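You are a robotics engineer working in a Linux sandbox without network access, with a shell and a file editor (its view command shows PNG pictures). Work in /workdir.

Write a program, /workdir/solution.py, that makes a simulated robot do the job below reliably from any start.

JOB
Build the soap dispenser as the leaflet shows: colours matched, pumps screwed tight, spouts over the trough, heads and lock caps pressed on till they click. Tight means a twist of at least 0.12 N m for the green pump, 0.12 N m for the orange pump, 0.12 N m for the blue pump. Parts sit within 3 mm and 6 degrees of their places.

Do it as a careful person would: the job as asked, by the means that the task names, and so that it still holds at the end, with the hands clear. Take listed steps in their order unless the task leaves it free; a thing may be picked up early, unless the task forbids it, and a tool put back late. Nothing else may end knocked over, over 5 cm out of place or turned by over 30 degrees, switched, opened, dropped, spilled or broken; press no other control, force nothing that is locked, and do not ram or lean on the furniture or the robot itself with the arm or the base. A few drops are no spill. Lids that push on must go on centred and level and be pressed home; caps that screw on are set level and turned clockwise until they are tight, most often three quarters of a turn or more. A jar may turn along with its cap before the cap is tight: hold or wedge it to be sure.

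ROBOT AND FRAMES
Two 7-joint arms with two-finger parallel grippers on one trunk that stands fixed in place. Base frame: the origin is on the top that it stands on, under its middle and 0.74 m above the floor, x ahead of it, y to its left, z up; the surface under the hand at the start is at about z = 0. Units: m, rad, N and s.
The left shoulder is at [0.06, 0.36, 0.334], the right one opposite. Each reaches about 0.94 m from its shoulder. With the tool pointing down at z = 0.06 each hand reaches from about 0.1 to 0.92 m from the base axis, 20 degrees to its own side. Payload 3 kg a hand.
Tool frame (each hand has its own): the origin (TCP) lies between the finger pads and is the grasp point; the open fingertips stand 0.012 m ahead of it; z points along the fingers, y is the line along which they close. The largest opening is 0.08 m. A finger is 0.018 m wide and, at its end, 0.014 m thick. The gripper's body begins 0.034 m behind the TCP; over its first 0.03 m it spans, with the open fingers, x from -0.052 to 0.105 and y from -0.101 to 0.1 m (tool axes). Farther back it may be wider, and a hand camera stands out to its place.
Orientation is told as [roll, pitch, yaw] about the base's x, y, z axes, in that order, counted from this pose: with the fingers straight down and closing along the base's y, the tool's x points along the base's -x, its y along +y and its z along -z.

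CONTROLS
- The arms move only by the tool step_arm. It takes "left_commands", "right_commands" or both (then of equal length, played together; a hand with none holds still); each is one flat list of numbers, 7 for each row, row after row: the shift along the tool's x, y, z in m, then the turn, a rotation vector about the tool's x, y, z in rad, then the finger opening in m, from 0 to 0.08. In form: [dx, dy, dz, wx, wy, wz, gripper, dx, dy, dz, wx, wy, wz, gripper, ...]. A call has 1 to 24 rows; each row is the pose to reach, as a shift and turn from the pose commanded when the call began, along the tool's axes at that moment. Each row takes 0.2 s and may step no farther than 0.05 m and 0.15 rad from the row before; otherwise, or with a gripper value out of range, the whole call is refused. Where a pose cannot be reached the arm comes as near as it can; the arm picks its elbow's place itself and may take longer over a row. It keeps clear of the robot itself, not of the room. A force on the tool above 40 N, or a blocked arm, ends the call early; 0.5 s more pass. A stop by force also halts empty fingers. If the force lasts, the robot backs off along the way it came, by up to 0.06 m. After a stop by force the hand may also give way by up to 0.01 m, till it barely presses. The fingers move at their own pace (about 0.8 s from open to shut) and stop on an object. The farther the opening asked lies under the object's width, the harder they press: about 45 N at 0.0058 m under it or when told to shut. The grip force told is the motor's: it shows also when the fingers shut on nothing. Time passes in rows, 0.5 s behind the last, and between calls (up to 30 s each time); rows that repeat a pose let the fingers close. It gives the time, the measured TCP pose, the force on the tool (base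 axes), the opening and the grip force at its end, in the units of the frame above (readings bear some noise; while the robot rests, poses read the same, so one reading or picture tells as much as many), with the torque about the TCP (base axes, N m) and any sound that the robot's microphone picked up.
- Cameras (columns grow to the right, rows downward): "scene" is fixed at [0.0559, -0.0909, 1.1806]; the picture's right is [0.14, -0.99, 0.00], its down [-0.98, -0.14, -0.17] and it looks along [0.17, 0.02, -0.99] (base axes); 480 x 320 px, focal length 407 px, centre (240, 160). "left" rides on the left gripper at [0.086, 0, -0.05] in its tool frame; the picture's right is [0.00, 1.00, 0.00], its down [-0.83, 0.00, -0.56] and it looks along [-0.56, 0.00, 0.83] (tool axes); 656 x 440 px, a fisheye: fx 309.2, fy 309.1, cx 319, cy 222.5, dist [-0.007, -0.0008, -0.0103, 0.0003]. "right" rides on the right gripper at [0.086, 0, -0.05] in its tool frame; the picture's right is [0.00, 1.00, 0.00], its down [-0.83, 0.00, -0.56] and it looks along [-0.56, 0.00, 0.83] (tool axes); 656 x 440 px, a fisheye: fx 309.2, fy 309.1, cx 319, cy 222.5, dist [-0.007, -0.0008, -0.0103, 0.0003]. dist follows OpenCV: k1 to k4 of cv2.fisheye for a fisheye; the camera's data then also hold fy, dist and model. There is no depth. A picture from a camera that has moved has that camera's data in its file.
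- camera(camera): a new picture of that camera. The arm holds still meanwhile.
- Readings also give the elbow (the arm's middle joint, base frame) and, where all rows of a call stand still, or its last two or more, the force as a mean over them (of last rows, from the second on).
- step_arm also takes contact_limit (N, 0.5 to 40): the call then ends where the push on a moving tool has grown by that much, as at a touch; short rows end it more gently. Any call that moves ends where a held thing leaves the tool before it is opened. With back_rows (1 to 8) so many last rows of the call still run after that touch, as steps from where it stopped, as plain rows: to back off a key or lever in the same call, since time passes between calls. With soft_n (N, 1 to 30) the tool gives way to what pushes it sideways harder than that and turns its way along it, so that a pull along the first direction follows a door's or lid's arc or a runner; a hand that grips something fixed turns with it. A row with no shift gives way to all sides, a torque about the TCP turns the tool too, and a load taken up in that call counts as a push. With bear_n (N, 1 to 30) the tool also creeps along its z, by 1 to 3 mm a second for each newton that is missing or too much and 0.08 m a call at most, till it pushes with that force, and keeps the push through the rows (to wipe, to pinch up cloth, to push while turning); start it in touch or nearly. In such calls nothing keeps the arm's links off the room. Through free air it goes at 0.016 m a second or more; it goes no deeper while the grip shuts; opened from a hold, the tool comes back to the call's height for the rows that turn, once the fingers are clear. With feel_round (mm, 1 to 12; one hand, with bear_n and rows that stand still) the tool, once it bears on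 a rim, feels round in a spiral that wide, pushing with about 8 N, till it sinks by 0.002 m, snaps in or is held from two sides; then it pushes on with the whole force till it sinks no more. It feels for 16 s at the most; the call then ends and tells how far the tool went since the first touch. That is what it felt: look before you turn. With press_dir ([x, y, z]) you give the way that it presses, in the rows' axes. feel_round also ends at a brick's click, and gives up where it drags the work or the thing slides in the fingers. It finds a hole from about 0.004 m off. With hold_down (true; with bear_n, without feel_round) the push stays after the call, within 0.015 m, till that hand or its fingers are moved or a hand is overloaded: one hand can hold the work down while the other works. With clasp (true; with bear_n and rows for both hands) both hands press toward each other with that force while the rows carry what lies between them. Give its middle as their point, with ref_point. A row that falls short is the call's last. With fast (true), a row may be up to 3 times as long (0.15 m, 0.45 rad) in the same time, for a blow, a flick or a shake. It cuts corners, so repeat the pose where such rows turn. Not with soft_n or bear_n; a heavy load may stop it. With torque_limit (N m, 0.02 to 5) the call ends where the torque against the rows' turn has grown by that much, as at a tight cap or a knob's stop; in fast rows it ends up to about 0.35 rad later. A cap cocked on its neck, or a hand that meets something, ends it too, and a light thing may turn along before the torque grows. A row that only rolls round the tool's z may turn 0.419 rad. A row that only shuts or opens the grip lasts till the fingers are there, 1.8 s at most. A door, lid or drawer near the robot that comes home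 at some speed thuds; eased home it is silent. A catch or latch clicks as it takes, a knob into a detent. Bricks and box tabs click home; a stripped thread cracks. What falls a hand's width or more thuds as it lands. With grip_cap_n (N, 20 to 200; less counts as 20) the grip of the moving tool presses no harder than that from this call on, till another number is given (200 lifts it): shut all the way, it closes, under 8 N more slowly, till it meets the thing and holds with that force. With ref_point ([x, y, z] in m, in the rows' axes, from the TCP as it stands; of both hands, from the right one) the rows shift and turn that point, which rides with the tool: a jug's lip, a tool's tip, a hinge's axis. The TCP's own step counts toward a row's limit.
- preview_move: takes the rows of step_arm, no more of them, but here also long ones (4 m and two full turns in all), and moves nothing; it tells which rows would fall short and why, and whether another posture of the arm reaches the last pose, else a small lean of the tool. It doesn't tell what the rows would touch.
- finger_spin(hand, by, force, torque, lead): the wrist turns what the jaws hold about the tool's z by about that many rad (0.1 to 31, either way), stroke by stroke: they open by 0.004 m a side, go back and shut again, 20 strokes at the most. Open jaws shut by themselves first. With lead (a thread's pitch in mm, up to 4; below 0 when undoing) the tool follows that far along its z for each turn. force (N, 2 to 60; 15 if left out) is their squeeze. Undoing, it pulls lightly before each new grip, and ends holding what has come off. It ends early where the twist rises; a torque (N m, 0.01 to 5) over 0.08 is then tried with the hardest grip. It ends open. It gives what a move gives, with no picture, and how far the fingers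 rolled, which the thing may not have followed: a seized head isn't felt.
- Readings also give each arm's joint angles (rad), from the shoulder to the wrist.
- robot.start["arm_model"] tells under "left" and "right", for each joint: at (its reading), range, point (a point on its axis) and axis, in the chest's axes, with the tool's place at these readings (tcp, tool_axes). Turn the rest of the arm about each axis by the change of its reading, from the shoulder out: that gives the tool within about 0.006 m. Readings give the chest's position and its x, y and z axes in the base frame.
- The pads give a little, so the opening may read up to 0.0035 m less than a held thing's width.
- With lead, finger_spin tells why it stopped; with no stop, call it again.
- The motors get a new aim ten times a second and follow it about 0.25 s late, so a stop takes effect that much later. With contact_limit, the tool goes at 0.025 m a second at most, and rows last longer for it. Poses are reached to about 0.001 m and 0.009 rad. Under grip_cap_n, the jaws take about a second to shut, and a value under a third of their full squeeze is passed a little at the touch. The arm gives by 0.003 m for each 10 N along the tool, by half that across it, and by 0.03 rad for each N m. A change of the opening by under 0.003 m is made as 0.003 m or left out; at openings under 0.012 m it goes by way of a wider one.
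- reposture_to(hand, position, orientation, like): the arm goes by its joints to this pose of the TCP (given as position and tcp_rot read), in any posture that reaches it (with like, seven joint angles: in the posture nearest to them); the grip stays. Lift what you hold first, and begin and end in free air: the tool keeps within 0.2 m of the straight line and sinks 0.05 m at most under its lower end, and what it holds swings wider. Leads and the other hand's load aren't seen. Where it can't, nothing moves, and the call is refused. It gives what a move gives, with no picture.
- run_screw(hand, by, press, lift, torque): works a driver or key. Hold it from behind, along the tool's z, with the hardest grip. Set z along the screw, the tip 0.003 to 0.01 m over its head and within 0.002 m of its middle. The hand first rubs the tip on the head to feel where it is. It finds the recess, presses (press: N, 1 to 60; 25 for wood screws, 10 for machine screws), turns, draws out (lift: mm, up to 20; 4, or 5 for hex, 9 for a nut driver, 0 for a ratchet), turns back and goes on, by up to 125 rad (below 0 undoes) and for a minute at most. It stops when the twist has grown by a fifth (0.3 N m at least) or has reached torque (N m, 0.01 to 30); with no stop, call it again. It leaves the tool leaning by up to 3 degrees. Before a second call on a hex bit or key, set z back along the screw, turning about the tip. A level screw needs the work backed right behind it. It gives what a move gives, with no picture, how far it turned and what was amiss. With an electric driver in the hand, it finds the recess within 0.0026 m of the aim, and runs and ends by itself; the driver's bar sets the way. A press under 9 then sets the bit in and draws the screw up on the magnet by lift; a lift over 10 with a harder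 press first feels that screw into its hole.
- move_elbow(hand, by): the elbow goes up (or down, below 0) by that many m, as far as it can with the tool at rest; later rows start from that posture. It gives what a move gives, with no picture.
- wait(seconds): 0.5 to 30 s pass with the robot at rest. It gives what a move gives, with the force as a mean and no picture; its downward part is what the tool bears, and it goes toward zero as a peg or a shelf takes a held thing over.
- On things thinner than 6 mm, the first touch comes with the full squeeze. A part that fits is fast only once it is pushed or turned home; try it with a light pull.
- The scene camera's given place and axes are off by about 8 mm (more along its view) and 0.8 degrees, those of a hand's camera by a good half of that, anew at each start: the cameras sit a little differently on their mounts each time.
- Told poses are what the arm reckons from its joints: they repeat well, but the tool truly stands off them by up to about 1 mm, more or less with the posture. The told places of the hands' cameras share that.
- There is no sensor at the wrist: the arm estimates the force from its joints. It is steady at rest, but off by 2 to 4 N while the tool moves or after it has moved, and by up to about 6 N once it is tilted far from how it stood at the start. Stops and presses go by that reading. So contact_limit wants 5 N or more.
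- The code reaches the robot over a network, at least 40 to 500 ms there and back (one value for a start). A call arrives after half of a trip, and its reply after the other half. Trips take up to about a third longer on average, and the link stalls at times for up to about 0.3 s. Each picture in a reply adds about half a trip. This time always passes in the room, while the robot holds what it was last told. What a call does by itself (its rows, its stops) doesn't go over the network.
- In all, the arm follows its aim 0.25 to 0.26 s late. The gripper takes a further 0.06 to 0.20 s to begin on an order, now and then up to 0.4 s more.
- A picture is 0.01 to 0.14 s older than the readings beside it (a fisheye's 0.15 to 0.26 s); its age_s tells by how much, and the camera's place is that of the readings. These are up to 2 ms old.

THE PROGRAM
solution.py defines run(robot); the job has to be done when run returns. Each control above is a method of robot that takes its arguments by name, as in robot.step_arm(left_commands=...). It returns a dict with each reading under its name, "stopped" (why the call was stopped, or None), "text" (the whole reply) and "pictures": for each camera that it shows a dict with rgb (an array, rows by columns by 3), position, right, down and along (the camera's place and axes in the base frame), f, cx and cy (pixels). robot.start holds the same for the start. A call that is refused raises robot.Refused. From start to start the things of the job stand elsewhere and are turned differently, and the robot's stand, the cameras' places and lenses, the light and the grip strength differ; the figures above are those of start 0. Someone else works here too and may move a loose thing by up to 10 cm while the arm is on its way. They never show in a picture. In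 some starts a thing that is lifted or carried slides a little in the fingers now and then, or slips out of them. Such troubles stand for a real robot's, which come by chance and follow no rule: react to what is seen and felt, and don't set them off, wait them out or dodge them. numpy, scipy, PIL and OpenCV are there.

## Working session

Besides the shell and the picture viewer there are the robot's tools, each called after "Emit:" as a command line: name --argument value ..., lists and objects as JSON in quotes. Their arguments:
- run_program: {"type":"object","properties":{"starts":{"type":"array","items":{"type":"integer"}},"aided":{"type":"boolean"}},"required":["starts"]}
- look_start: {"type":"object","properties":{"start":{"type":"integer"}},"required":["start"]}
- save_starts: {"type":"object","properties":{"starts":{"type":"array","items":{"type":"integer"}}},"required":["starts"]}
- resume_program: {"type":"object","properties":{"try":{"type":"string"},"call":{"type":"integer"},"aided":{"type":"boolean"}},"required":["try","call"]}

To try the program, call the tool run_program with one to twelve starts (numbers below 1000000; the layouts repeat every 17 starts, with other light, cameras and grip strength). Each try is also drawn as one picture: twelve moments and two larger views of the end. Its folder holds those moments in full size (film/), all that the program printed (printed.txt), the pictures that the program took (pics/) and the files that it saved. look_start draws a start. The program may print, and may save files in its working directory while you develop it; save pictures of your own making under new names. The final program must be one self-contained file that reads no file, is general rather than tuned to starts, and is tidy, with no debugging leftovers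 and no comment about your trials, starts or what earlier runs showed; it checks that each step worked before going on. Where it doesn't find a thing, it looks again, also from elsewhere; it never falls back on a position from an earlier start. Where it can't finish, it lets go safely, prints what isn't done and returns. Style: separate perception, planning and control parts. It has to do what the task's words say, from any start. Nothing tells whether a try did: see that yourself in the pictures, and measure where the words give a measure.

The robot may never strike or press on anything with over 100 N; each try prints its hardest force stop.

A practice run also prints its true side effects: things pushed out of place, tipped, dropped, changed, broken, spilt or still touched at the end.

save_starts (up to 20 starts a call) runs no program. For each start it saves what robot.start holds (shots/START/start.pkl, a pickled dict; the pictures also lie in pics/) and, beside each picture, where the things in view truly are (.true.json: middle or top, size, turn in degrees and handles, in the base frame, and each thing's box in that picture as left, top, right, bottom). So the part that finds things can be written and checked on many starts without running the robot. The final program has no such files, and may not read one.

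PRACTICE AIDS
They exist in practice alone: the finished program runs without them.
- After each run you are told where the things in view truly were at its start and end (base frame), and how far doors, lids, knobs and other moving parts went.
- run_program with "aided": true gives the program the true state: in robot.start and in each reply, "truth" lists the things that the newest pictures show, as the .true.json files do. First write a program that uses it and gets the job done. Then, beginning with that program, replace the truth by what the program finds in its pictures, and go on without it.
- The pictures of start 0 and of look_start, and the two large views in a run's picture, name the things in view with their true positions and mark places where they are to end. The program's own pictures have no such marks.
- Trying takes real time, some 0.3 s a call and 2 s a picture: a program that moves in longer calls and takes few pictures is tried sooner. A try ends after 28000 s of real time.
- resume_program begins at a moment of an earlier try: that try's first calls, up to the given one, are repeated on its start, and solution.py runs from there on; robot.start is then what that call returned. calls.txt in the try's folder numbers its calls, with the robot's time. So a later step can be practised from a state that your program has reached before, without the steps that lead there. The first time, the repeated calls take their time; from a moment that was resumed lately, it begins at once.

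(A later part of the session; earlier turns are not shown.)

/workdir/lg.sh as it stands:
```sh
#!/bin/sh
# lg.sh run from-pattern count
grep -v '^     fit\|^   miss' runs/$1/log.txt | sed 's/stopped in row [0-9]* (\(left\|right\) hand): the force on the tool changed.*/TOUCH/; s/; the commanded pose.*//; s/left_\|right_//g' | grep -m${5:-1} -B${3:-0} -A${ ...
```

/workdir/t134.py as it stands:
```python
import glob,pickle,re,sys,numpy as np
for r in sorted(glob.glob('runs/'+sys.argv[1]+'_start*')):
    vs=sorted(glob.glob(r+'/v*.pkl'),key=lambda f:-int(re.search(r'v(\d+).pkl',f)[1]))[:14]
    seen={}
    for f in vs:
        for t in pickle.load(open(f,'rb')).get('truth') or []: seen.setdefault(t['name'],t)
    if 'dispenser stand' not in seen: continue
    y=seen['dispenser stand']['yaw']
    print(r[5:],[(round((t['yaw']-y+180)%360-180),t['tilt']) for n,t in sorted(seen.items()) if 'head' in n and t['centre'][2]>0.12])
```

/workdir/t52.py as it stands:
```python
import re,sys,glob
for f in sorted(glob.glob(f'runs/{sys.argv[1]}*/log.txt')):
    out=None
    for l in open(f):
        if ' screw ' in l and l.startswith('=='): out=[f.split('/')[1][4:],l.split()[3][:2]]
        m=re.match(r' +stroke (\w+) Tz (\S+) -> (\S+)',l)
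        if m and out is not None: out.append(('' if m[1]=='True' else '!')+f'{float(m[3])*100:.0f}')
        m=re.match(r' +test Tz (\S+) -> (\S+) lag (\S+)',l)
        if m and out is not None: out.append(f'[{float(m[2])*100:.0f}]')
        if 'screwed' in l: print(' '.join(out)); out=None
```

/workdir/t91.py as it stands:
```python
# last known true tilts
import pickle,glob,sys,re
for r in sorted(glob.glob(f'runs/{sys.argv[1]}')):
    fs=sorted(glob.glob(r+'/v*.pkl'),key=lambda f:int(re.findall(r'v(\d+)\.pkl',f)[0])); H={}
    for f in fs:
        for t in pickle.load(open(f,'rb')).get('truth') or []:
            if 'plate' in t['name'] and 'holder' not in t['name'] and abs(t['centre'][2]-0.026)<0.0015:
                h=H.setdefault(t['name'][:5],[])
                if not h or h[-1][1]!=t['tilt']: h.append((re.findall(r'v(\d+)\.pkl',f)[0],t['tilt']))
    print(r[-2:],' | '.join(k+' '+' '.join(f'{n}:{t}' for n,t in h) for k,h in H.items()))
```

Emit:
run_program --starts '[114,115,116,117,118,119,120,121,122,123,124,125]' --aided true

```text
start 114: the program ran to its end; ended at 1909 s after 965 calls; force stops 0; side effects: none; picture: runs/049_start114/film.png
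truly, at the start (base frame, m): dispenser stand middle [0.28, -0.239, 0.054], turned -85.0 degrees; green square bottle middle [0.254, -0.053, 0.051], turned 15.0 degrees; green name plate middle [0.083, -0.098, 0.022], turned -99.0 degrees; orange square bottle middle [0.395, 0.16, 0.051], turned -103.0 degrees; orange name plate middle [0.093, -0.029, 0.022], turned -99.0 degrees; blue square bottle middle [0.302, 0.187, 0.051], turned -36.0 degrees; blue name plate middle [0.104, 0.04, 0.022], turned -99.0 degrees; lock bar middle [0.424, -0.221, 0.015], turned -95.0 degrees; drip trough middle [0.486, 0.036, 0.009], turned -101.0 degrees; green pump middle [0.369, -0.576, 0.076], turned -94.0 degrees; green pump head middle [0.128, -0.19, 0.01], turned 173.0 degrees; orange pump middle [0.378, -0.436, 0.076], turned -94.0 degrees; orange pump head middle [0.476, -0.511, 0.01], turned 141.0 degrees; blue pump middle [0.374, -0.506, 0.076], turned -94.0 degrees; blue pump head middle [0.361, -0.707, 0.01], turned -172.0 degrees; lock cap middle [0.461, -0.381, 0.01], turned -127.0 degrees
truly, at the end (base frame, m): dispenser stand middle [0.279, -0.239, 0.054], turned -85.0 degrees; green square bottle middle [0.3, -0.171, 0.061], turned 5.0 degrees; green name plate middle [0.264, -0.175, 0.026], turned 95.0 degrees; orange square bottle middle [0.306, -0.236, 0.061], turned 4.0 degrees; orange name plate middle [0.27, -0.24, 0.026], turned -84.0 degrees; blue square bottle middle [0.312, -0.302, 0.061], turned 95.0 degrees; blue name plate middle [0.276, -0.305, 0.026], turned -85.0 degrees; lock bar middle [0.305, -0.237, 0.095], turned -85.0 degrees; drip trough middle [0.244, -0.241, 0.019], turned -85.0 degrees; green pump middle [0.3, -0.171, 0.086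], turned -15.0 degrees; green pump head middle [0.28, -0.173, 0.136], turned -85.0 degrees; orange pump middle [0.306, -0.236, 0.086], turned -106.0 degrees; orange pump head middle [0.286, -0.238, 0.136], turned -84.0 degrees; blue pump middle [0.312, -0.302, 0.086], turned -60.0 degrees; blue pump head middle [0.291, -0.304, 0.136], turned -86.0 degrees; lock cap middle [0.316, -0.349, 0.108], turned -107.0 degrees
the dispenser is built

start 115: the program ran to its end; ended at 2330 s after 1375 calls; force stops 1, the hardest at 40 N; side effects: none; picture: runs/049_start115/film.png
truly, at the start (base frame, m): dispenser stand middle [0.294, 0.168, 0.054], turned -88.0 degrees; green square bottle middle [0.447, 0.514, 0.051], turned 83.0 degrees; green name plate middle [0.218, 0.394, 0.022], turned -92.0 degrees; orange square bottle middle [0.382, 0.438, 0.051], turned 113.0 degrees; orange name plate middle [0.221, 0.464, 0.022], turned -92.0 degrees; blue square bottle middle [0.108, 0.54, 0.051], turned -24.0 degrees; blue name plate middle [0.223, 0.534, 0.022], turned -92.0 degrees; lock bar middle [0.456, 0.213, 0.015], turned -96.0 degrees; drip trough middle [0.334, 0.648, 0.009], turned 88.0 degrees; green pump middle [0.359, -0.242, 0.076], turned -87.0 degrees; green pump head middle [0.481, -0.156, 0.01], turned 10.0 degrees; orange pump middle [0.351, -0.102, 0.076], turned -87.0 degrees; orange pump head middle [0.323, -0.323, 0.01], turned 78.0 degrees; blue pump middle [0.355, -0.172, 0.076], turned -87.0 degrees; blue pump head middle [0.167, -0.014, 0.01], turned 135.0 degrees; lock cap middle [0.185, 0.208, 0.01], turned -41.0 degrees
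truly, at the end (base frame, m): dispenser stand middle [0.294, 0.165, 0.054], turned -89.0 degrees; green square bottle middle [0.319, 0.231, 0.061], turned 1.0 degrees; green name plate middle [0.283, 0.23, 0.026], turned -89.0 degrees; orange square bottle middle [0.32, 0.166, 0.061], turned 1.0 degrees; orange name plate middle [0.285, 0.165, 0.026], turned -88.0 degrees; blue square bottle middle [0.321, 0.101, 0.061], turned -179.0 degrees; blue name plate middle [0.286, 0.099, 0.026], turned 92.0 degrees; lock bar middle [0.32, 0.166, 0.095], turned -88.0 degrees; drip trough middle [0.257, 0.164, 0.019], turned -88.0 degrees; green pump middle [0.319, 0.231, 0.086], turned -70.0 degrees; green pump head middle [0.299, 0.231, 0.136], turned -89.0 degrees; orange pump middle [0.32, 0.166, 0.086], turned -11.0 degrees; orange pump head middle [0.3, 0.165, 0.136], turned -89.0 degrees; blue pump middle [0.321, 0.101, 0.086], turned -40.0 degrees; blue pump head middle [0.301, 0.1, 0.136], turned -87.0 degrees; lock cap middle [0.317, 0.279, 0.108], turned -128.0 degrees
green name plate: the green name plate is not seen where it should be
green name plate: the green name plate has slipped out of the fingers
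green name plate: it does not sit well
lock bar: the lock bar has slipped out of the fingers
lock bar: the lock bar has slipped out of the fingers
the dispenser is built

start 116: the program ran to its end; ended at 1795 s after 932 calls; force stops 0; side effects: none; picture: runs/049_start116/film.png
truly, at the start (base frame, m): dispenser stand middle [0.309, 0.141, 0.054], turned -93.0 degrees; green square bottle middle [0.441, 0.486, 0.051], turned -52.0 degrees; green name plate middle [0.209, 0.395, 0.022], turned -96.0 degrees; orange square bottle middle [0.145, 0.208, 0.051], turned 110.0 degrees; orange name plate middle [0.216, 0.465, 0.022], turned -96.0 degrees; blue square bottle middle [0.514, 0.568, 0.051], turned -119.0 degrees; blue name plate middle [0.223, 0.534, 0.022], turned -96.0 degrees; lock bar middle [0.435, 0.157, 0.015], turned -94.0 degrees; drip trough middle [0.391, 0.35, 0.009], turned -5.0 degrees; green pump middle [0.395, -0.213, 0.076], turned -90.0 degrees; green pump head middle [0.489, -0.184, 0.01], turned -179.0 degrees; orange pump middle [0.394, -0.073, 0.076], turned -90.0 degrees; orange pump head middle [0.2, -0.068, 0.01], turned -78.0 degrees; blue pump middle [0.394, -0.143, 0.076], turned -90.0 degrees; blue pump head middle [0.178, 0.103, 0.01], turned 138.0 degrees; lock cap middle [0.322, -0.12, 0.01], turned 110.0 degrees
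truly, at the end (base frame, m): dispenser stand middle [0.309, 0.141, 0.054], turned -93.0 degrees; green square bottle middle [0.339, 0.205, 0.061], turned 176.0 degrees; green name plate middle [0.303, 0.207, 0.026], turned 87.0 degrees; orange square bottle middle [0.336, 0.14, 0.061], turned 87.0 degrees; orange name plate middle [0.299, 0.142, 0.026], turned 87.0 degrees; blue square bottle middle [0.332, 0.074, 0.061], turned 177.0 degrees; blue name plate middle [0.296, 0.075, 0.026], turned -93.0 degrees; lock bar middle [0.336, 0.139, 0.095], turned -93.0 degrees; drip trough middle [0.272, 0.143, 0.019], turned -93.0 degrees; green pump middle [0.339, 0.205, 0.086], turned -109.0 degrees; green pump head middle [0.319, 0.207, 0.136], turned -93.0 degrees; orange pump middle [0.336, 0.14, 0.086], turned -78.0 degrees; orange pump head middle [0.316, 0.141, 0.136], turned -93.0 degrees; blue pump middle [0.332, 0.074, 0.086], turned -47.0 degrees; blue pump head middle [0.312, 0.075, 0.136], turned -93.0 degrees; lock cap middle [0.329, 0.026, 0.108], turned -57.0 degrees
the dispenser is built

start 117: the program ran to its end; ended at 1633 s after 924 calls; force stops 0; side effects: none; picture: runs/049_start117/film.png
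truly, at the start (base frame, m): dispenser stand middle [0.305, -0.179, 0.054], turned -101.0 degrees; green square bottle middle [0.12, 0.196, 0.051], turned 162.0 degrees; green name plate middle [0.233, 0.09, 0.022], turned -91.0 degrees; orange square bottle middle [0.463, 0.204, 0.051], turned -127.0 degrees; orange name plate middle [0.235, 0.16, 0.022], turned -91.0 degrees; blue square bottle middle [0.413, 0.286, 0.051], turned -70.0 degrees; blue name plate middle [0.236, 0.23, 0.022], turned -91.0 degrees; lock bar middle [0.467, -0.083, 0.015], turned -89.0 degrees; drip trough middle [0.312, 0.134, 0.009], turned 99.0 degrees; green pump middle [0.356, -0.555, 0.076], turned -94.0 degrees; orange pump middle [0.365, -0.415, 0.076], turned -94.0 degrees; orange pump head middle [0.493, -0.312, 0.01], turned -134.0 degrees; blue pump middle [0.36, -0.485, 0.076], turned -94.0 degrees; blue pump head middle [0.099, -0.117, 0.01], turned -46.0 degrees; lock cap middle [0.225, -0.006, 0.01], turned -63.0 degrees; dispenser leaflet middle [0.629, -0.038, 0.133], turned -89.0 degrees
truly, at the end (base frame, m): dispenser stand middle [0.305, -0.179, 0.054], turned -101.0 degrees; green square bottle middle [0.344, -0.118, 0.061], turned -101.0 degrees; green name plate middle [0.308, -0.111, 0.026], turned -101.0 degrees; orange square bottle middle [0.331, -0.184, 0.061], turned 168.0 degrees; orange name plate middle [0.296, -0.176, 0.026], turned 79.0 degrees; blue square bottle middle [0.318, -0.249, 0.061], turned -12.0 degrees; blue name plate middle [0.283, -0.242, 0.026], turned -101.0 degrees; lock bar middle [0.331, -0.184, 0.095], turned -101.0 degrees; drip trough middle [0.269, -0.171, 0.019], turned 79.0 degrees; green pump middle [0.344, -0.118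, 0.086], turned 0.0 degrees; green pump head middle [0.324, -0.115, 0.136], turned -101.0 degrees; orange pump middle [0.331, -0.184, 0.086], turned -77.0 degrees; orange pump head middle [0.311, -0.18, 0.136], turned -101.0 degrees; blue pump middle [0.318, -0.249, 0.086], turned -32.0 degrees; blue pump head middle [0.298, -0.245, 0.137], turned -100.0 degrees; lock cap middle [0.353, -0.073, 0.108], turned 75.0 degrees
the dispenser is built

start 118: the program ran to its end; ended at 1696 s after 960 calls; force stops 0; side effects: none; picture: runs/049_start118/film.png
truly, at the start (base frame, m): dispenser stand middle [0.33, 0.25, 0.054], turned -95.0 degrees; green square bottle middle [0.295, 0.683, 0.051], turned 65.0 degrees; green name plate middle [0.096, 0.497, 0.022], turned -122.0 degrees; orange square bottle middle [0.403, 0.635, 0.051], turned 99.0 degrees; orange name plate middle [0.134, 0.556, 0.022], turned -122.0 degrees; blue square bottle middle [0.576, 0.564, 0.051], turned -42.0 degrees; blue name plate middle [0.171, 0.615, 0.022], turned -122.0 degrees; lock bar middle [0.457, 0.247, 0.015], turned -93.0 degrees; drip trough middle [0.41, 0.494, 0.009], turned -59.0 degrees; green pump middle [0.349, -0.083, 0.076], turned -94.0 degrees; green pump head middle [0.49, -0.009, 0.01], turned -157.0 degrees; orange pump middle [0.359, 0.056, 0.076], turned -94.0 degrees; orange pump head middle [0.157, 0.122, 0.01], turned -25.0 degrees; blue pump middle [0.354, -0.013, 0.076], turned -94.0 degrees; blue pump head middle [0.173, 0.262, 0.01], turned -160.0 degrees; lock cap middle [0.113, 0.218, 0.01], turned 2.0 degrees
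truly, at the end (base frame, m): dispenser stand middle [0.33, 0.248, 0.054], turned -95.0 degrees; green square bottle middle [0.362, 0.312, 0.061], turned -93.0 degrees; green name plate middle [0.325, 0.315, 0.026], turned 85.0 degrees; orange square bottle middle [0.357, 0.247, 0.061], turned -5.0 degrees; orange name plate middle [0.32, 0.249, 0.026], turned 85.0 degrees; blue square bottle middle [0.352, 0.181, 0.061], turned -5.0 degrees; blue name plate middle [0.315, 0.184, 0.026], turned 85.0 degrees; lock bar middle [0.357, 0.246, 0.095], turned 85.0 degrees; drip trough middle [0.294, 0.251, 0.019], turned 85.0 degrees; green pump middle [0.362, 0.312, 0.086], turned -112.0 degrees; green pump head middle [0.342, 0.313, 0.136], turned -94.0 degrees; orange pump middle [0.357, 0.247, 0.086], turned -98.0 degrees; orange pump head middle [0.337, 0.248, 0.136], turned -94.0 degrees; blue pump middle [0.352, 0.181, 0.086], turned -143.0 degrees; blue pump head middle [0.332, 0.182, 0.136], turned -95.0 degrees; lock cap middle [0.366, 0.358, 0.109], turned -63.0 degrees
blue pump: the blue pump is not seen where it should be
the dispenser is built

start 119: the program ran to its end; ended at 1831 s after 1003 calls; force stops 0; side effects: none; picture: runs/049_start119/film.png
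truly, at the start (base frame, m): dispenser stand middle [0.287, -0.115, 0.054], turned -98.0 degrees; green square bottle middle [0.342, 0.374, 0.051], turned -97.0 degrees; green name plate middle [0.235, 0.123, 0.022], turned -103.0 degrees; orange square bottle middle [0.157, 0.097, 0.051], turned 57.0 degrees; orange name plate middle [0.251, 0.191, 0.022], turned -103.0 degrees; blue square bottle middle [0.544, 0.278, 0.051], turned 27.0 degrees; blue name plate middle [0.267, 0.259, 0.022], turned -103.0 degrees; lock bar middle [0.42, -0.141, 0.015], turned -87.0 degrees; drip trough middle [0.419, 0.169, 0.009], turned -95.0 degrees; green pump middle [0.377, -0.501, 0.076], turned -84.0 degrees; green pump head middle [0.209, -0.626, 0.01], turned -15.0 degrees; orange pump middle [0.362, -0.362, 0.076], turned -84.0 degrees; orange pump head middle [0.466, -0.326, 0.01], turned 48.0 degrees; blue pump middle [0.369, -0.431, 0.076], turned -84.0 degrees; blue pump head middle [0.193, -0.505, 0.009], turned -110.0 degrees; lock cap middle [0.261, 0.046, 0.01], turned 110.0 degrees
truly, at the end (base frame, m): dispenser stand middle [0.287, -0.115, 0.054], turned -98.0 degrees; green square bottle middle [0.322, -0.052, 0.061], turned 82.0 degrees; green name plate middle [0.287, -0.047, 0.026], turned 82.0 degrees; orange square bottle middle [0.313, -0.119, 0.061], turned -98.0 degrees; orange name plate middle [0.277, -0.113, 0.026], turned -98.0 degrees; blue square bottle middle [0.304, -0.183, 0.061], turned -98.0 degrees; blue name plate middle [0.268, -0.179, 0.026], turned 82.0 degrees; lock bar middle [0.314, -0.119, 0.095], turned 82.0 degrees; drip trough middle [0.25, -0.11, 0.019], turned -98.0 degrees; green pump middle [0.322, -0.052, 0.086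], turned 42.0 degrees; green pump head middle [0.302, -0.05, 0.136], turned -98.0 degrees; orange pump middle [0.313, -0.119, 0.086], turned -77.0 degrees; orange pump head middle [0.293, -0.116, 0.136], turned -99.0 degrees; blue pump middle [0.304, -0.183, 0.086], turned -78.0 degrees; blue pump head middle [0.284, -0.181, 0.136], turned -98.0 degrees; lock cap middle [0.298, -0.23, 0.108], turned -31.0 degrees
orange pump head: it is not made out in its seat
the dispenser is built

start 120: the program ran to its end; ended at 1935 s after 1036 calls; force stops 0; side effects: none; picture: runs/049_start120/film.png
truly, at the start (base frame, m): dispenser stand middle [0.262, 0.3, 0.054], turned -90.0 degrees; green square bottle middle [0.29, 0.499, 0.051], turned -82.0 degrees; green name plate middle [0.159, 0.501, 0.022], turned -88.0 degrees; orange square bottle middle [0.067, 0.619, 0.051], turned 82.0 degrees; orange name plate middle [0.157, 0.571, 0.022], turned -88.0 degrees; blue square bottle middle [0.334, 0.579, 0.051], turned -34.0 degrees; blue name plate middle [0.156, 0.641, 0.022], turned -88.0 degrees; lock bar middle [0.404, 0.255, 0.015], turned -94.0 degrees; drip trough middle [0.227, 0.612, 0.009], turned 94.0 degrees; green pump middle [0.309, -0.079, 0.076], turned -97.0 degrees; green pump head middle [0.026, 0.176, 0.01], turned 179.0 degrees; orange pump middle [0.327, 0.06, 0.076], turned -97.0 degrees; orange pump head middle [0.151, 0.123, 0.01], turned -7.0 degrees; blue pump middle [0.318, -0.009, 0.076], turned -97.0 degrees; blue pump head middle [0.456, -0.018, 0.01], turned -132.0 degrees; lock cap middle [0.398, 0.455, 0.01], turned -175.0 degrees
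truly, at the end (base frame, m): dispenser stand middle [0.262, 0.3, 0.054], turned -90.0 degrees; green square bottle middle [0.288, 0.366, 0.061], turned 0.0 degrees; green name plate middle [0.252, 0.366, 0.026], turned 90.0 degrees; orange square bottle middle [0.289, 0.3, 0.061], turned -90.0 degrees; orange name plate middle [0.252, 0.3, 0.026], turned -90.0 degrees; blue square bottle middle [0.288, 0.233, 0.061], turned 180.0 degrees; blue name plate middle [0.252, 0.234, 0.026], turned 90.0 degrees; lock bar middle [0.288, 0.3, 0.095], turned -90.0 degrees; drip trough middle [0.226, 0.301, 0.019], turned -90.0 degrees; green pump middle [0.288, 0.366, 0.086], turned -142.0 degrees; green pump head middle [0.268, 0.366, 0.136], turned -90.0 degrees; orange pump middle [0.289, 0.3, 0.086], turned -83.0 degrees; orange pump head middle [0.269, 0.301, 0.136], turned -90.0 degrees; blue pump middle [0.288, 0.233, 0.086], turned -66.0 degrees; blue pump head middle [0.268, 0.233, 0.136], turned -89.0 degrees; lock cap middle [0.288, 0.187, 0.108], turned 170.0 degrees
a view is left out: the left arm finds no free path
green pump: the green pump is not seen where it should be
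the dispenser is built

start 121: the program ran to its end; ended at 1829 s after 1063 calls; force stops 0; side effects: none; picture: runs/049_start121/film.png
truly, at the start (base frame, m): dispenser stand middle [0.318, -0.077, 0.054], turned -96.0 degrees; green square bottle middle [0.096, 0.217, 0.051], turned 135.0 degrees; green name plate middle [0.239, 0.191, 0.022], turned -85.0 degrees; orange square bottle middle [0.391, 0.297, 0.051], turned -91.0 degrees; orange name plate middle [0.233, 0.261, 0.022], turned -85.0 degrees; blue square bottle middle [0.44, 0.411, 0.051], turned 47.0 degrees; blue name plate middle [0.227, 0.33, 0.022], turned -85.0 degrees; lock bar middle [0.453, -0.013, 0.015], turned -98.0 degrees; drip trough middle [0.318, 0.19, 0.009], turned -95.0 degrees; green pump middle [0.351, -0.428, 0.076], turned -94.0 degrees; green pump head middle [0.238, -0.399, 0.01], turned 174.0 degrees; orange pump middle [0.36, -0.288, 0.076], turned -94.0 degrees; orange pump head middle [0.216, -0.201, 0.01], turned -178.0 degrees; blue pump middle [0.356, -0.358, 0.076], turned -94.0 degrees; blue pump head middle [0.475, -0.247, 0.01], turned 147.0 degrees; lock cap middle [0.128, 0.147, 0.01], turned -175.0 degrees
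truly, at the end (base frame, m): dispenser stand middle [0.318, -0.077, 0.054], turned -96.0 degrees; green square bottle middle [0.351, -0.013, 0.061], turned -96.0 degrees; green name plate middle [0.316, -0.01, 0.026], turned -96.0 degrees; orange square bottle middle [0.345, -0.08, 0.061], turned -96.0 degrees; orange name plate middle [0.309, -0.076, 0.026], turned -96.0 degrees; blue square bottle middle [0.339, -0.146, 0.061], turned -96.0 degrees; blue name plate middle [0.303, -0.141, 0.026], turned 84.0 degrees; lock bar middle [0.345, -0.08, 0.095], turned -96.0 degrees; drip trough middle [0.282, -0.073, 0.019], turned -96.0 degrees; green pump middle [0.351, -0.013, 0.086], turned -25.0 degrees; green pump head middle [0.331, -0.011, 0.136], turned -96.0 degrees; orange pump middle [0.345, -0.08, 0.086], turned -25.0 degrees; orange pump head middle [0.325, -0.078, 0.136], turned -95.0 degrees; blue pump middle [0.339, -0.146, 0.086], turned -100.0 degrees; blue pump head middle [0.318, -0.144, 0.136], turned -95.0 degrees; lock cap middle [0.356, 0.033, 0.108], turned 166.0 degrees
orange pump head: the orange pump head is not seen where it should be
the dispenser is built

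start 122: the program ran to its end; ended at 1807 s after 1000 calls; force stops 1, the hardest at 40 N; side effects: none; picture: runs/049_start122/film.png
truly, at the start (base frame, m): dispenser stand middle [0.282, -0.279, 0.054], turned -93.0 degrees; green square bottle middle [0.531, 0.056, 0.051], turned -139.0 degrees; green name plate middle [0.115, -0.149, 0.022], turned -93.0 degrees; orange square bottle middle [0.361, -0.089, 0.051], turned 174.0 degrees; orange name plate middle [0.118, -0.079, 0.022], turned -93.0 degrees; blue square bottle middle [0.358, 0.2, 0.051], turned -36.0 degrees; blue name plate middle [0.122, -0.009, 0.022], turned -93.0 degrees; lock bar middle [0.441, -0.24, 0.015], turned -93.0 degrees; drip trough middle [0.273, -0.006, 0.009], turned -86.0 degrees; green pump middle [0.413, -0.576, 0.076], turned -88.0 degrees; green pump head middle [0.154, -0.658, 0.01], turned 154.0 degrees; orange pump middle [0.408, -0.436, 0.076], turned -88.0 degrees; orange pump head middle [0.189, -0.58, 0.01], turned 87.0 degrees; blue pump middle [0.411, -0.506, 0.076], turned -88.0 degrees; blue pump head middle [0.139, -0.465, 0.01], turned -23.0 degrees; lock cap middle [0.337, 0.01, 0.01], turned 163.0 degrees
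truly, at the end (base frame, m): dispenser stand middle [0.28, -0.279, 0.054], turned -93.0 degrees; green square bottle middle [0.311, -0.215, 0.061], turned -93.0 degrees; green name plate middle [0.275, -0.212, 0.026], turned -93.0 degrees; orange square bottle middle [0.307, -0.281, 0.061], turned 87.0 degrees; orange name plate middle [0.271, -0.279, 0.026], turned 87.0 degrees; blue square bottle middle [0.304, -0.347, 0.061], turned 86.0 degrees; blue name plate middle [0.267, -0.345, 0.026], turned -93.0 degrees; lock bar middle [0.307, -0.281, 0.095], turned 87.0 degrees; drip trough middle [0.244, -0.277, 0.019], turned -93.0 degrees; green pump middle [0.311, -0.215, 0.086], turned -31.0 degrees; green pump head middle [0.291, -0.214, 0.136], turned -93.0 degrees; orange pump middle [0.307, -0.281, 0.086], turned -91.0 degrees; orange pump head middle [0.287, -0.28, 0.136], turned -93.0 degrees; blue pump middle [0.304, -0.347, 0.086], turned -91.0 degrees; blue pump head middle [0.283, -0.346, 0.137], turned -93.0 degrees; lock cap middle [0.3, -0.393, 0.108], turned -170.0 degrees
the dispenser is built

start 123: the program ran to its end; ended at 1700 s after 1025 calls; force stops 0; side effects: none; picture: runs/049_start123/film.png
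truly, at the start (base frame, m): dispenser stand middle [0.333, -0.12, 0.054], turned 87.0 degrees; green square bottle middle [0.441, 0.12, 0.051], turned -21.0 degrees; green name plate middle [0.279, 0.116, 0.022], turned -71.0 degrees; orange square bottle middle [0.152, -0.136, 0.051], turned -18.0 degrees; orange name plate middle [0.256, 0.182, 0.022], turned -71.0 degrees; blue square bottle middle [0.17, -0.013, 0.051], turned -176.0 degrees; blue name plate middle [0.233, 0.248, 0.022], turned -71.0 degrees; lock bar middle [0.476, -0.129, 0.015], turned -95.0 degrees; drip trough middle [0.368, 0.199, 0.009], turned -86.0 degrees; green pump middle [0.42, -0.498, 0.076], turned -128.0 degrees; green pump head middle [0.231, -0.307, 0.01], turned -102.0 degrees; orange pump middle [0.506, -0.387, 0.076], turned -128.0 degrees; orange pump head middle [0.283, -0.596, 0.01], turned 100.0 degrees; blue pump middle [0.463, -0.443, 0.076], turned -128.0 degrees; blue pump head middle [0.417, -0.637, 0.01], turned 106.0 degrees; lock cap middle [0.131, -0.243, 0.01], turned -62.0 degrees
truly, at the end (base frame, m): dispenser stand middle [0.333, -0.12, 0.054], turned 87.0 degrees; green square bottle middle [0.304, -0.185, 0.061], turned -3.0 degrees; green name plate middle [0.34, -0.187, 0.026], turned -93.0 degrees; orange square bottle middle [0.307, -0.118, 0.061], turned -4.0 degrees; orange name plate middle [0.343, -0.121, 0.026], turned -92.0 degrees; blue square bottle middle [0.311, -0.052, 0.061], turned -93.0 degrees; blue name plate middle [0.347, -0.054, 0.026], turned -93.0 degrees; lock bar middle [0.308, -0.118, 0.095], turned -93.0 degrees; drip trough middle [0.37, -0.123, 0.019], turned -93.0 degrees; green pump middle [0.304, -0.185,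 0.086], turned -42.0 degrees; green pump head middle [0.324, -0.186, 0.136], turned 87.0 degrees; orange pump middle [0.307, -0.118, 0.086], turned -86.0 degrees; orange pump head middle [0.328, -0.119, 0.136], turned 87.0 degrees; blue pump middle [0.311, -0.052, 0.086], turned -72.0 degrees; blue pump head middle [0.331, -0.053, 0.136], turned 87.0 degrees; lock cap middle [0.313, -0.006, 0.108], turned -155.0 degrees
green pump head: the fingers missed it
green pump head: the right arm finds no free path
the dispenser is built

start 124: the program ran to its end; ended at 2021 s after 1106 calls; force stops 0; side effects: none; picture: runs/049_start124/film.png
truly, at the start (base frame, m): dispenser stand middle [0.204, -0.088, 0.054], turned -61.0 degrees; green square bottle middle [0.391, 0.218, 0.051], turned 84.0 degrees; orange square bottle middle [0.348, 0.117, 0.051], turned 59.0 degrees; orange name plate middle [0.21, 0.229, 0.022], turned -91.0 degrees; blue square bottle middle [0.511, 0.249, 0.051], turned 176.0 degrees; lock bar middle [0.427, -0.059, 0.015], turned -72.0 degrees; drip trough middle [0.275, 0.33, 0.009], turned -92.0 degrees; green pump middle [0.384, -0.428, 0.076], turned -84.0 degrees; green pump head middle [0.228, -0.413, 0.018], turned 7.0 degrees; orange pump middle [0.369, -0.289, 0.076], turned -84.0 degrees; orange pump head middle [0.377, -0.51, 0.01], turned 82.0 degrees; blue pump middle [0.376, -0.359, 0.076], turned -84.0 degrees; blue pump head middle [0.487, -0.315, 0.01], turned -133.0 degrees; lock cap middle [0.395, -0.215, 0.01], turned 32.0 degrees; dispenser leaflet middle [0.621, -0.048, 0.133], turned -91.0 degrees; pump rest middle [0.376, -0.359, 0.045], turned -84.0 degrees
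truly, at the end (base frame, m): dispenser stand middle [0.205, -0.087, 0.054], turned -60.0 degrees; green square bottle middle [0.196, -0.016, 0.061], turned 120.0 degrees; green name plate middle [0.165, -0.036, 0.026], turned -60.0 degrees; orange square bottle middle [0.228, -0.074, 0.061], turned 28.0 degrees; orange name plate middle [0.197, -0.092, 0.026], turned 120.0 degrees; blue square bottle middle [0.261, -0.132, 0.061], turned 120.0 degrees; blue name plate middle [0.229, -0.149, 0.026], turned 120.0 degrees; lock bar middle [0.229, -0.075, 0.095], turned 119.0 degrees; drip trough middle [0.173, -0.105, 0.019], turned 120.0 degrees; green pump middle [0.196, -0.017, 0.086], turned -69.0 degrees; green pump head middle [0.178, -0.026, 0.136], turned -61.0 degrees; orange pump middle [0.228, -0.074, 0.086], turned -55.0 degrees; orange pump head middle [0.211, -0.084, 0.136], turned -60.0 degrees; blue pump middle [0.261, -0.132, 0.086], turned -53.0 degrees; blue pump head middle [0.244, -0.142, 0.136], turned -60.0 degrees; lock cap middle [0.172, 0.024, 0.108], turned -108.0 degrees
orange name plate: it does not sit well
blue pump head: the blue pump head is not seen where it should be
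the dispenser is built

start 125: the program ran to its end; ended at 1958 s after 937 calls; force stops 0; side effects: none; picture: runs/049_start125/film.png
truly, at the start (base frame, m): dispenser stand middle [0.324, 0.302, 0.054], turned -96.0 degrees; green square bottle middle [0.262, 0.508, 0.051], turned -171.0 degrees; green name plate middle [0.233, 0.627, 0.022], turned -93.0 degrees; orange square bottle middle [0.377, 0.571, 0.051], turned 98.0 degrees; orange name plate middle [0.236, 0.697, 0.022], turned -93.0 degrees; blue square bottle middle [0.445, 0.621, 0.051], turned -174.0 degrees; blue name plate middle [0.239, 0.766, 0.022], turned -93.0 degrees; lock bar middle [0.477, 0.299, 0.015], turned -93.0 degrees; drip trough middle [0.315, 0.659, 0.009], turned -88.0 degrees; green pump middle [0.385, -0.038, 0.076], turned -83.0 degrees; green pump head middle [0.563, 0.035, 0.01], turned -71.0 degrees; orange pump middle [0.369, 0.101, 0.076], turned -83.0 degrees; orange pump head middle [0.13, 0.064, 0.01], turned 45.0 degrees; blue pump middle [0.377, 0.032, 0.076], turned -83.0 degrees; blue pump head middle [0.256, -0.104, 0.01], turned -76.0 degrees; lock cap middle [0.436, 0.491, 0.01], turned -122.0 degrees
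truly, at the end (base frame, m): dispenser stand middle [0.323, 0.299, 0.054], turned -97.0 degrees; green square bottle middle [0.358, 0.362, 0.061], turned -97.0 degrees; green name plate middle [0.322, 0.366, 0.026], turned 83.0 degrees; orange square bottle middle [0.35, 0.297, 0.061], turned -7.0 degrees; orange name plate middle [0.314, 0.301, 0.026], turned -97.0 degrees; blue square bottle middle [0.343, 0.231, 0.061], turned 83.0 degrees; blue name plate middle [0.306, 0.234, 0.026], turned -96.0 degrees; lock bar middle [0.35, 0.296, 0.095], turned -97.0 degrees; drip trough middle [0.287, 0.303, 0.019], turned -97.0 degrees; green pump middle [0.358, 0.362, 0.086], turned -134.0 degrees; green pump head middle [0.338, 0.365, 0.136], turned -98.0 degrees; orange pump middle [0.35, 0.297, 0.086], turned -90.0 degrees; orange pump head middle [0.33, 0.299, 0.136], turned -96.0 degrees; blue pump middle [0.343, 0.231, 0.086], turned -90.0 degrees; blue pump head middle [0.322, 0.233, 0.136], turned -96.0 degrees; lock cap middle [0.363, 0.408, 0.108], turned -144.0 degrees
the dispenser is built
```

```bash
cd /workdir; python t91.py '049_*' | cut -c1-200; python t52.py 049 | cut -c1-200 | head -40; python t134.py 049
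```

```text
14 green 44:0 | orang 51:0 | blue  58:0
15 green 61:1 87:5 96:0 | orang 103:0 | blue  115:0 123:1 130:0
16 green 44:1 51:0 | orang 51:0 | blue  58:0
17 green 39:0 46:1 53:0 | orang 46:1 53:0 | blue  53:1 61:0
18 green 39:0 | orang 46:0 | blue  53:1 61:0
19 green 44:0 | orang 51:0 | blue  58:0
20 green 48:1 54:0 | orang 54:1 66:0 | blue  66:0
21 green 44:1 45:0 | orang 51:0 | blue  58:0
22 green 57:0 | orang 64:0 | blue  70:0 76:1 84:0
23 green 39:0 | orang 46:1 53:0 | blue  53:1 61:0
24 green 39:0 46:1 57:0 | orang 59:0 | blue  66:0
25 green 44:0 | orang 51:0 | blue  58:0
start114 gr -15 !0 [-3] [-8] [-8] [-2] [-6] [-18] [-2] -9 !-6 [-16] [8] [-23] [-5] [-11] [-12] !-13 [-16] [0] [-17] [-11] [1] [-6] [-16] 4 -17 !-5 [13] [10] [7] [65]
start114 or -16 -10 -17 !-11 [-9] [-12] [-4] [-6] [-15] [-13] [-13] -13 -7 !-6 [-9] [-4] [-13] [-15] [-10] [-14] [-3] !-12 [77]
start114 bl -11 -13 !-4 [-16] [-12] [-4] [-10] [-8] [-10] [-25] -10 -24 -2 6 !-1 [37] [40] [34]
start115 gr 11 7 5 -5 4 3 !-2 [27] [30] !-5 [29] [62] [35] [38]
start115 or -2 5 5 -8 8 !1 [-4] [13] [19] [7] [0] [6] [-2] -3 !7 [32] [45] [42] [51]
start115 bl 6 -3 10 3 3 1 !10 [32] !-5 [18] [38] [19] [26] [40] [64]
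start116 gr -19 -1 !5 [-3] [1] [-16] [5] [-7] [-11] [-10] -10 -13 -3 !-15 [1] [-5] [-15] [2] [-9] [-10] [-13] !-6 [13] [33] [36] [20]
start116 or -17 -5 -7 -17 !-4 [0] [-6] [-15] [-14] [-16] [-4] [-17] -6 -10 !-8 [21] [23] [50] [54]
start116 bl -24 -14 -5 -2 -19 -9 7 !-7 [0] [18] [17] [-17] [24] [44] [70] [49]
start117 gr 12 15 10 27 22 13 !10 [18] [16] [17] [5] [2] [15] [6] !11 [14] [21] [38] [49] [65] [84] [97]
start117 or 22 16 !20 [16] [4] [14] [8] [15] [17] [13] 15 15 21 12 !21 [32] [64] [52] [42]
start117 bl 18 16 !7 [4] [9] [12] [11] [18] [7] [9] !7 12 -1 4 !12 [36] [53] [69] [80]
start118 gr 5 -3 6 5 8 17 !6 [31] !6 [25] [88]
start118 or 0 10 3 15 5 -3 !11 [27] !0 [10] [18] [44] [74]
start118 bl 0 13 7 !6 [-4] [6] [-2] [-3] [2] [8] [-3] !8 [6] [2] [8] [8] [-1] [1] [3] 13 4 !5 [14] [19] [68]
start119 gr -14 14 -4 3 12 !23 !14 [25] [20] [23] [25] !16 [27] [43] [33] [24] [49] [65] [76]
start119 or !14 [9] [4] [8] [6] [5] [3] !-1 [4] [14] [11] [6] [0] [7] [-5] 8 1 !10 [11] [6] [12] [6] [-1] [-5] [6] 7 11 !-7 [10] [13] [40] [66]
start119 bl 6 -2 4 8 -10 3 !-2 [13] [12] [18] !-9 [4] [28] [20] [50] [62] [70]
start120 gr 5 6 6 !9 [7] [6] [3] [4] [-1] [0] [6] 5 1 1 !4 [7] [12] [18] [27] [23] [92]
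start120 or 13 2 -1 8 6 13 !4 !-3 [57] [72] [73]
start120 bl !24 [26] [23] [27] [21] [15] [16] [22] 10 3 6 !11 [6] [6] [8] [7] [7] [6] [7] !9 [13] [13] [2] [6] [13] [19] [22] !13 [11] [17] [19] [23] !2 !15 [82]
start121 gr 13 7 8 3 14 14 !7 [24] [25] !11 [75]
start121 or 9 !11 [19] [10] [2] [4] [10] [18] [17] 27 !8 [16] [-1] [6] [15] [16] [11] [25] 22 15 !23 [18] [25] [24] [12] [11] [9] [21] 19 !10 [49] [71] [72] [47]
start121 bl 19 !4 [8] [9] [9] [15] [36] [22] [9] 7 20 4 17 24 !12 [25] [22] [28] [21] [26] [44] [52] [51] [26] !24 [41] [54] [56] [49]
start122 gr 4 !-3 [-10] [2] [0] [-5] [6] [0] [-6] 2 !2 [-3] [-10] [-7] [0] [7] [1] [5] 8 12 8 !-4 [22] [13] [42] [45] [37]
start122 or 0 5 !1 [-5] [-3] [6] [-1] [0] [5] [-4] -6 -5 -1 4 !0 [29] [99]
start122 bl 6 !-3 [-13] [9] [6] [10] [-3] [11] [-2] 1 8 -5 0 !1 [5] [-4] [2] [0] [-10] [-5] [-12] !-1 [14] [19] [30] [50] [47] [48]
start123 gr 1 !7 [4] [4] [19] [3] [1] [7] [8] 8 7 -7 !4 [9] [9] [9] [-1] [6] [-1] [10] 3 !-9 [18] [19] [28] [59] [57] [50]
start123 or -4 1 -4 2 -8 -1 23 !0 [9] [80]
start123 bl -5 -3 -10 2 5 -5 !-3 [3] [13] [11] !-17 [-1] [21] [58]
start124 gr 0 !-12 [-3] [-2] [2] [8] [11] [-5] [-2] -8 -14 !2 [-12] [1] [9] [6] [-1] [-13] [-11] -6 !-4 [1] [7] [-8] [9] [-7] [3] [7] 9 !-30 [6] [18] [38] [51] [31] [46]
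start124 or -7 !-1 [-19] [-18] [-9] [4] [-2] [-9] [0] 20 !-6 [2] [29] [18] [19] [-2] [2] [12] 7 !15 [-3] [10] [17] [-10] [6] [3] [3] !-10 [-1] [-10] [-6] [-15] [-6] [4] [10] 3 20 !-5 [30] [26] [42] [7
start124 bl -14 !-12 [7] [-4] [-2] [9] [0] [-2] [18] !4 [16] [4] [2] [18] [16] [-5] [-4] !6 [9] [-13] [-6] [-8] [7] [-3] [-1] !8 [10] [-11] [-7] [5] [-15] [7] [-21] -1 !4 [-3] [-21] [7] [-4] [22] [-4]
start125 gr !8 [10] [-6] [-9] [-2] [0] [-11] [2] -16 !-7 [1] [0] [5] [-7] [-17] [-13] !-4 [-11] [-34] [-18] [-18] [-10] [-8] [-9] -8 !-23 [-23] [-27] [-11] [-14] [-4] [-10] [-20] 0 -4 !-20 [12] [14] [
start125 or -23 !-4 [1] [-7] [-7] [-10] -9 !-19 [-11] [-11] [-24] [-28] [-20] [-18] [-15] -16 !-15 [-18] [-10] [-18] [-22] [-18] [-25] [-18] -4 !-13 [33] [35] [32]
start125 bl -10 -16 -12 -9 -20 1 !3 [16] [2] [7] [12] [16] !-11 [0] [51] [44] [43]
049_start114 [(-1, 0), (0, 0), (1, 0)]
049_start115 [(2, 0), (0, 0), (0, 0)]
049_start116 [(0, 0), (0, 0), (0, 0)]
049_start117 [(1, 0), (0, 0), (0, 0)]
049_start118 [(0, 0), (1, 0), (1, 1)]
049_start119 [(0, 0), (0, 1), (-1, 0)]
049_start120 [(1, 1), (0, 0), (0, 0)]
049_start121 [(1, 0), (0, 0), (1, 0)]
049_start122 [(0, 0), (0, 0), (0, 0)]
049_start123 [(0, 0), (0, 0), (0, 0)]
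049_start124 [(0, 1), (-1, 0), (0, 0)]
049_start125 [(1, 0), (-1, 0), (1, 0)]
```

```bash
cd /workdir && for s in 115 122; do echo "--- $s"; grep -n -B6 -A6 -E "40 N|above 40|overload|force on the tool" runs/049_start$s/log.txt | grep -v "fit v" | cut -c1-220 | head -30; done; echo --- 123; W=200 ./lg.sh 049_start123 "fingers missed" 14 12 1; echo --- 119;  W=200 ./lg.sh 049_start119 "not made out" 6 2 1
```

```text
--- 115
22-   hand v37 before T[0.5, -1.1, 0.6] yaw0.1 tilt0/0 after T[0.5, -1.3, 0.2] yaw0.1 tilt0/0 d=[0.0 0.2 0.4|-0.0 0.0 0.0]
25-   hand v38 before T[0.3, -1.1, 0.1] yaw0.1 tilt0/0 after T[0.3, -1.5, 0.1] yaw0.1 tilt0/0 d=[-0.0 0.4 0.0|0.0 0.0 0.0]
26-   miss [[0.0, -0.4], [0.0, -0.4]]
27:     t=235.6 z=28.5 F=[-0.2 -1.8  1.9] Tz=0.20 w=0.0429  stopped in row 6 (left hand): the force on the tool changed by as much as was asked; the commanded pose now lies on the row's line, as far along as th
29-!! green name plate: the green name plate is not seen where it should be
30-== t=241.5 recover False
31-   fallen green name plate [496.8 675.0 2.0|84.8 35.6 35.6] 0.80/700 askew=False T[-0.0, -0.0, -0.3] yaw-0.6 tilt90/90
32-locate 3 18 doubt [] moved []
33-   recovered t=319.0 cpu=119
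--
45-   hand v60 before T[-0.2, -0.3, 1.5] yaw-0.1 tilt1/0 after T[-0.2, -0.8, 1.6] yaw-0.1 tilt1/0 d=[0.0 0.5 -0.1|0.0 0.0 -0.0]
48-   hand v61 before T[-0.2, -0.3, 1.1] yaw-0.1 tilt1/0 after T[-0.2, -0.3, 1.1] yaw-0.1 tilt1/0 d=[0.0 -0.0 -0.0|0.0 -0.0 -0.0]
49-   miss [[-0.1, -0.3], [-0.2, -0.2]]
50:     t=394.7 z=23.4 F=[-1.2 -0.6  2.6] Tz=0.16 w=0.0426  stopped in row 6 (left hand): the force on the tool changed by as much as was asked; the commanded pose now lies on the row's line, as far along as th
53-       green name plate True T[-0.7, -0.9, 0.0] yaw-0.1 tilt0/0
54-== t=400.6 cpu=144 take green name plate left grip#5 0.9+0.1+0.6 
--
172-   hand v108 before T[-0.2, -0.4, -0.4] yaw-0.9 tilt0/0 after T[-0.2, -0.8, -0.8] yaw-0.9 tilt0/0 d=[-0.0 0.5 0.4|0.0 0.0 -0.0]
175-   hand v109 before T[0.4, -0.2, -0.1] yaw-0.9 tilt0/0 after T[0.4, -0.4, -0.2] yaw-0.9 tilt0/0 d=[-0.0 0.1 0.1|-0.0 0.0 -0.0]
176-   miss [[0.4, -0.0], [0.3, -0.0]]
177:     t=776.4 z=28.4 F=[-1.1 -1.2  0.5] Tz=0.12 w=0.0426  stopped in row 6 (left hand): the force on the tool changed by as much as was asked; the commanded pose now lies on the row's line, as far along as th
180-       blue name plate True T[0.1, -0.5, 0.0] yaw-0.8 tilt0/0
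181-== t=782.3 cpu=205 take blue name plate left grip#0 0.0+0.1+1.1 
--
225-   hand v122 before T[0.8, -0.4, -0.7] yaw-0.2 tilt0/0 after T[0.9, -0.4, -0.9] yaw-0.3 tilt0/0 d=[-0.1 0.0 0.2|-0.0 0.1 0.1]
227-       stand True T[0.1, -0.6, 0.5] yaw-0.2 tilt0/0
228-   miss [[-0.1, 0.5], [-0.1, 0.5]]
229:     t=898.8 z=30.1 F=[-0.4  0.8 -0.6] Tz=0.09 w=0.0021  stopped in row 6 (left hand): the force on the tool changed by as much as was asked; the commanded pose now lies on the row's line, as far along as th
230-   touch [-0.1 -0.1 0.3|0.2 -0.2 0.1] short=0
231-   seated [-0.1 -0.1 0.3|0.2 -0.2 0.1] fast=False
--- 122
53-   hand v45 before T[148.0, -266.2, -134.0] yaw0.0 tilt0/0 after T[148.0, -266.2, -134.0] yaw0.0 tilt0/0 d=[-0.0 -0.0 0.0|-0.0 0.0 0.0]
56-   hand v46 before T[179.0, -258.9, -7.8] yaw0.0 tilt0/0 after T[179.0, -258.9, -7.8] yaw0.0 tilt0/0 d=[-0.0 -0.0 0.0|0.0 0.0 0.0]
57-   miss [[0.2, 0.4], [0.2, 0.4]]
58:     t=368.4 z=25.3 F=[-0.2 -0.6  0.3] Tz=0.02 w=0.0176  stopped in row 6 (left hand): the force on the tool changed by as much as was asked; the commanded pose now lies on the row's line, as far along as th
61-       lock cap True T[178.7, -258.8, 0.3] yaw0.0 tilt0/0
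62-== t=373.9 cpu=153 take blue pump head right grip#-1 5.2+1.0+0.3 RELAY [420.0 -750.0 0.0|0.0 0.0 -45.0]
--
82-   hand v50 before T[0.8, 1.4, -0.3] yaw5.1 tilt0/0 after T[0.9, 1.5, -0.3] yaw-0.7 tilt0/0 d=[-2.0 -0.2 0.0|0.0 0.0 5.8]
85-   hand v51 before T[0.4, 0.3, -0.1] yaw-0.1 tilt0/0 after T[0.4, 0.3, -0.1] yaw-0.2 tilt0/0 d=[-0.1 -0.0 0.0|0.0 0.0 0.1]
86-   miss [[-0.1, -0.3], [-0.0, -0.2]]
87:     t=428.9 z=25.3 F=[-1.  -1.7 -0.7] Tz=-0.18 w=0.0622  stopped in row 6 (right hand): the force on the tool changed by as much as was asked; the commanded pose now lies on the row's line, as far along as t
90-       blue pump head True T[-1.0, 1.0, 0.0] yaw-0.4 tilt0/0
91-== t=434.8 cpu=159 take green name plate left grip#0 0.0+0.7+0.3 
--
113-   hand v56 before T[0.4, 1.1, 0.4] yaw0.2 tilt0/0 after T[0.5, 1.1, 0.3] yaw0.2 tilt0/0 d=[-0.1 0.0 0.1|-0.0 0.0 0.0]
115-       stand True T[-1.7, 1.2, 0.5] yaw0.5 tilt0/0
116-   miss [[-0.4, -0.2], [-0.2, -0.3]]
117:     t=477.6 z=49.5 F=[-1.  -0.2  1.3] Tz=-0.02 w=0.0034  stopped in row 5 (left hand): the force on the tool changed by as much as was asked; the commanded pose now lies on the row's line, as far along as th
118-   touch [0.4 -0.2 9.7|0.0 -0.1 0.3] short=0.004
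119:     t=481.4 z=42.3 F=[-1.6 -0.3  0.9] Tz=-0.01 w=0.0032  stopped in row 5 (left hand): the force on the tool passed its limit at 40 N (the readings are from after the stop); the commanded pose is now the mea
120-   seated [-3.2 0.6 3.3|-0.0 0.2 0.2] fast=False
123-       stand True T[-1.3, 1.0, 0.5] yaw0.4 tilt0/0
124-   inseat v59 green name plate [-0.6 0.2 -0.3|-1.4 0.3 -0.1] T[-1.4, 1.0, 0.1] yaw0.4 tilt0/1
125-== t=496.4 cpu=169 take orange name plate left grip#2 0.3+0.7+0.3 
--
173-   hand v69 before T[0.6, -0.4, 0.1] yaw0.1 tilt0/0 after T[0.6, -0.7, 0.1] yaw0.1 tilt0/0 d=[0.0 0.3 -0.0|0.0 0.0 -0.0]
176-   hand v70 before T[1.0, -0.4, 0.5] yaw0.1 tilt0/0 after T[1.0, -0.5, 0.6] yaw0.1 tilt0/0 d=[0.0 0.0 -0.1|-0.0 -0.0 0.0]
177-   miss [[0.1, 0.3], [0.0, 0.4]]
178:     t=629.8 z=24.3 F=[-1.4 -1.8 -0.2] Tz=-0.23 w=0.0426  stopped in row 6 (right hand): the force on the tool changed by as much as was asked; the commanded pose now lies on the row's line, as far along as t
181-       blue name plate True T[0.9, -0.7, 0.0] yaw0.7 tilt0/0
--- 123
     stroke False Tz -0.02 -> -0.03 Fz 1.3 z=118.6 w=0.0302
     test Tz -0.03 -> 0.03 lag 0.005 z=118.6
     test Tz 0.03 -> 0.13 lag 0.005 z=118.6
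     test Tz 0.13 -> 0.11 lag 0.005 z=118.6
     t=1249.5 z=119.8 F=[-0.6 -1.6  2.7] Tz=-0.17 w=0.0304  stopped in row 3 (left hand): the torque grew by the amount asked
     stroke False Tz 0.00 -> -0.17 Fz 2.7 z=119.8 w=0.0304
     test Tz -0.17 -> -0.01 lag 0.006 z=119.7
     test Tz -0.01 -> 0.21 lag 0.012 z=119.7
     test Tz 0.21 -> 0.58 lag 0.014 z=119.7
   screwed t=1255.9
== t=1255.9 cpu=158 take green pump head left grip#54 1.2+0.7+0.1 
   ** v126 blue pump [ 0.31  -0.052  0.092] -> [ 0.31  -0.053  0.086] yaw -71.0->-73.0 tilt 0
       green pump head True T[-0.2, -1.0, 0.0] yaw-0.1 tilt0/0
       green pump head True T[-0.4, -0.9, 0.0] yaw-0.5 tilt0/0
!! green pump head: the fingers missed it
== t=1278.4 recover False
   ** v128 green pump head [ 0.231 -0.307  0.01 ] -> [ 0.208 -0.235  0.01 ] yaw -102.0->-113.0 tilt 0
locate 3 14 doubt [] moved ['green pump head[226.8 -243.7 0.0|-0.0 -0.0 -112.3]']
   recovered t=1331.0 cpu=170
== t=1331.0 cpu=174 take green pump head right grip#47 1.5+5.3+0.7 
       green pump head True T[0.1, 0.5, 0.0] yaw0.6 tilt0/0
       green pump head True T[0.1, 0.5, 0.0] yaw0.5 tilt0/0
   took True w=0.0217
     t=1375.2 z=63.5 F=[-0.3 -0.7 -0.6] Tz=0.00 w=0.0217  out of reach
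!! green pump head: the right arm finds no free path
== t=1375.2 recover True
   REFUSED right from [0.953, -0.478, -0.133, -2.875, -2.199, 3.334, -2.629] to [1.227, -0.309, -0.288, -2.71, -1.458, 3.024, -2.402] other [-0.0, -0.55, 0.0, -1.75, 0.0, 1.2, 0.79] it found no way th
--- 119
       stand True T[0.0, 0.4, 0.5] yaw-0.2 tilt0/0
   inseat v149 green pump head [0.8 1.3 2.1|0.6 0.9 -0.6] T[-0.8, -0.9, -2.9] yaw0.4 tilt1/1
   awry v149 green pump head [ 0.   0.  -0.6]  T[-0.2, 0.3, -1.0] yaw-0.2 tilt1/0
       stand True T[0.6, 0.1, 0.5] yaw-0.3 tilt0/0
   inseat v151 orange pump head None
   awry v151 orange pump head None  T[1.2, -0.0, -1.0] yaw-1.3 tilt0/0
!! orange pump head: it is not made out in its seat
== t=1701.5 recover False
locate 3 14 doubt [] moved []
```

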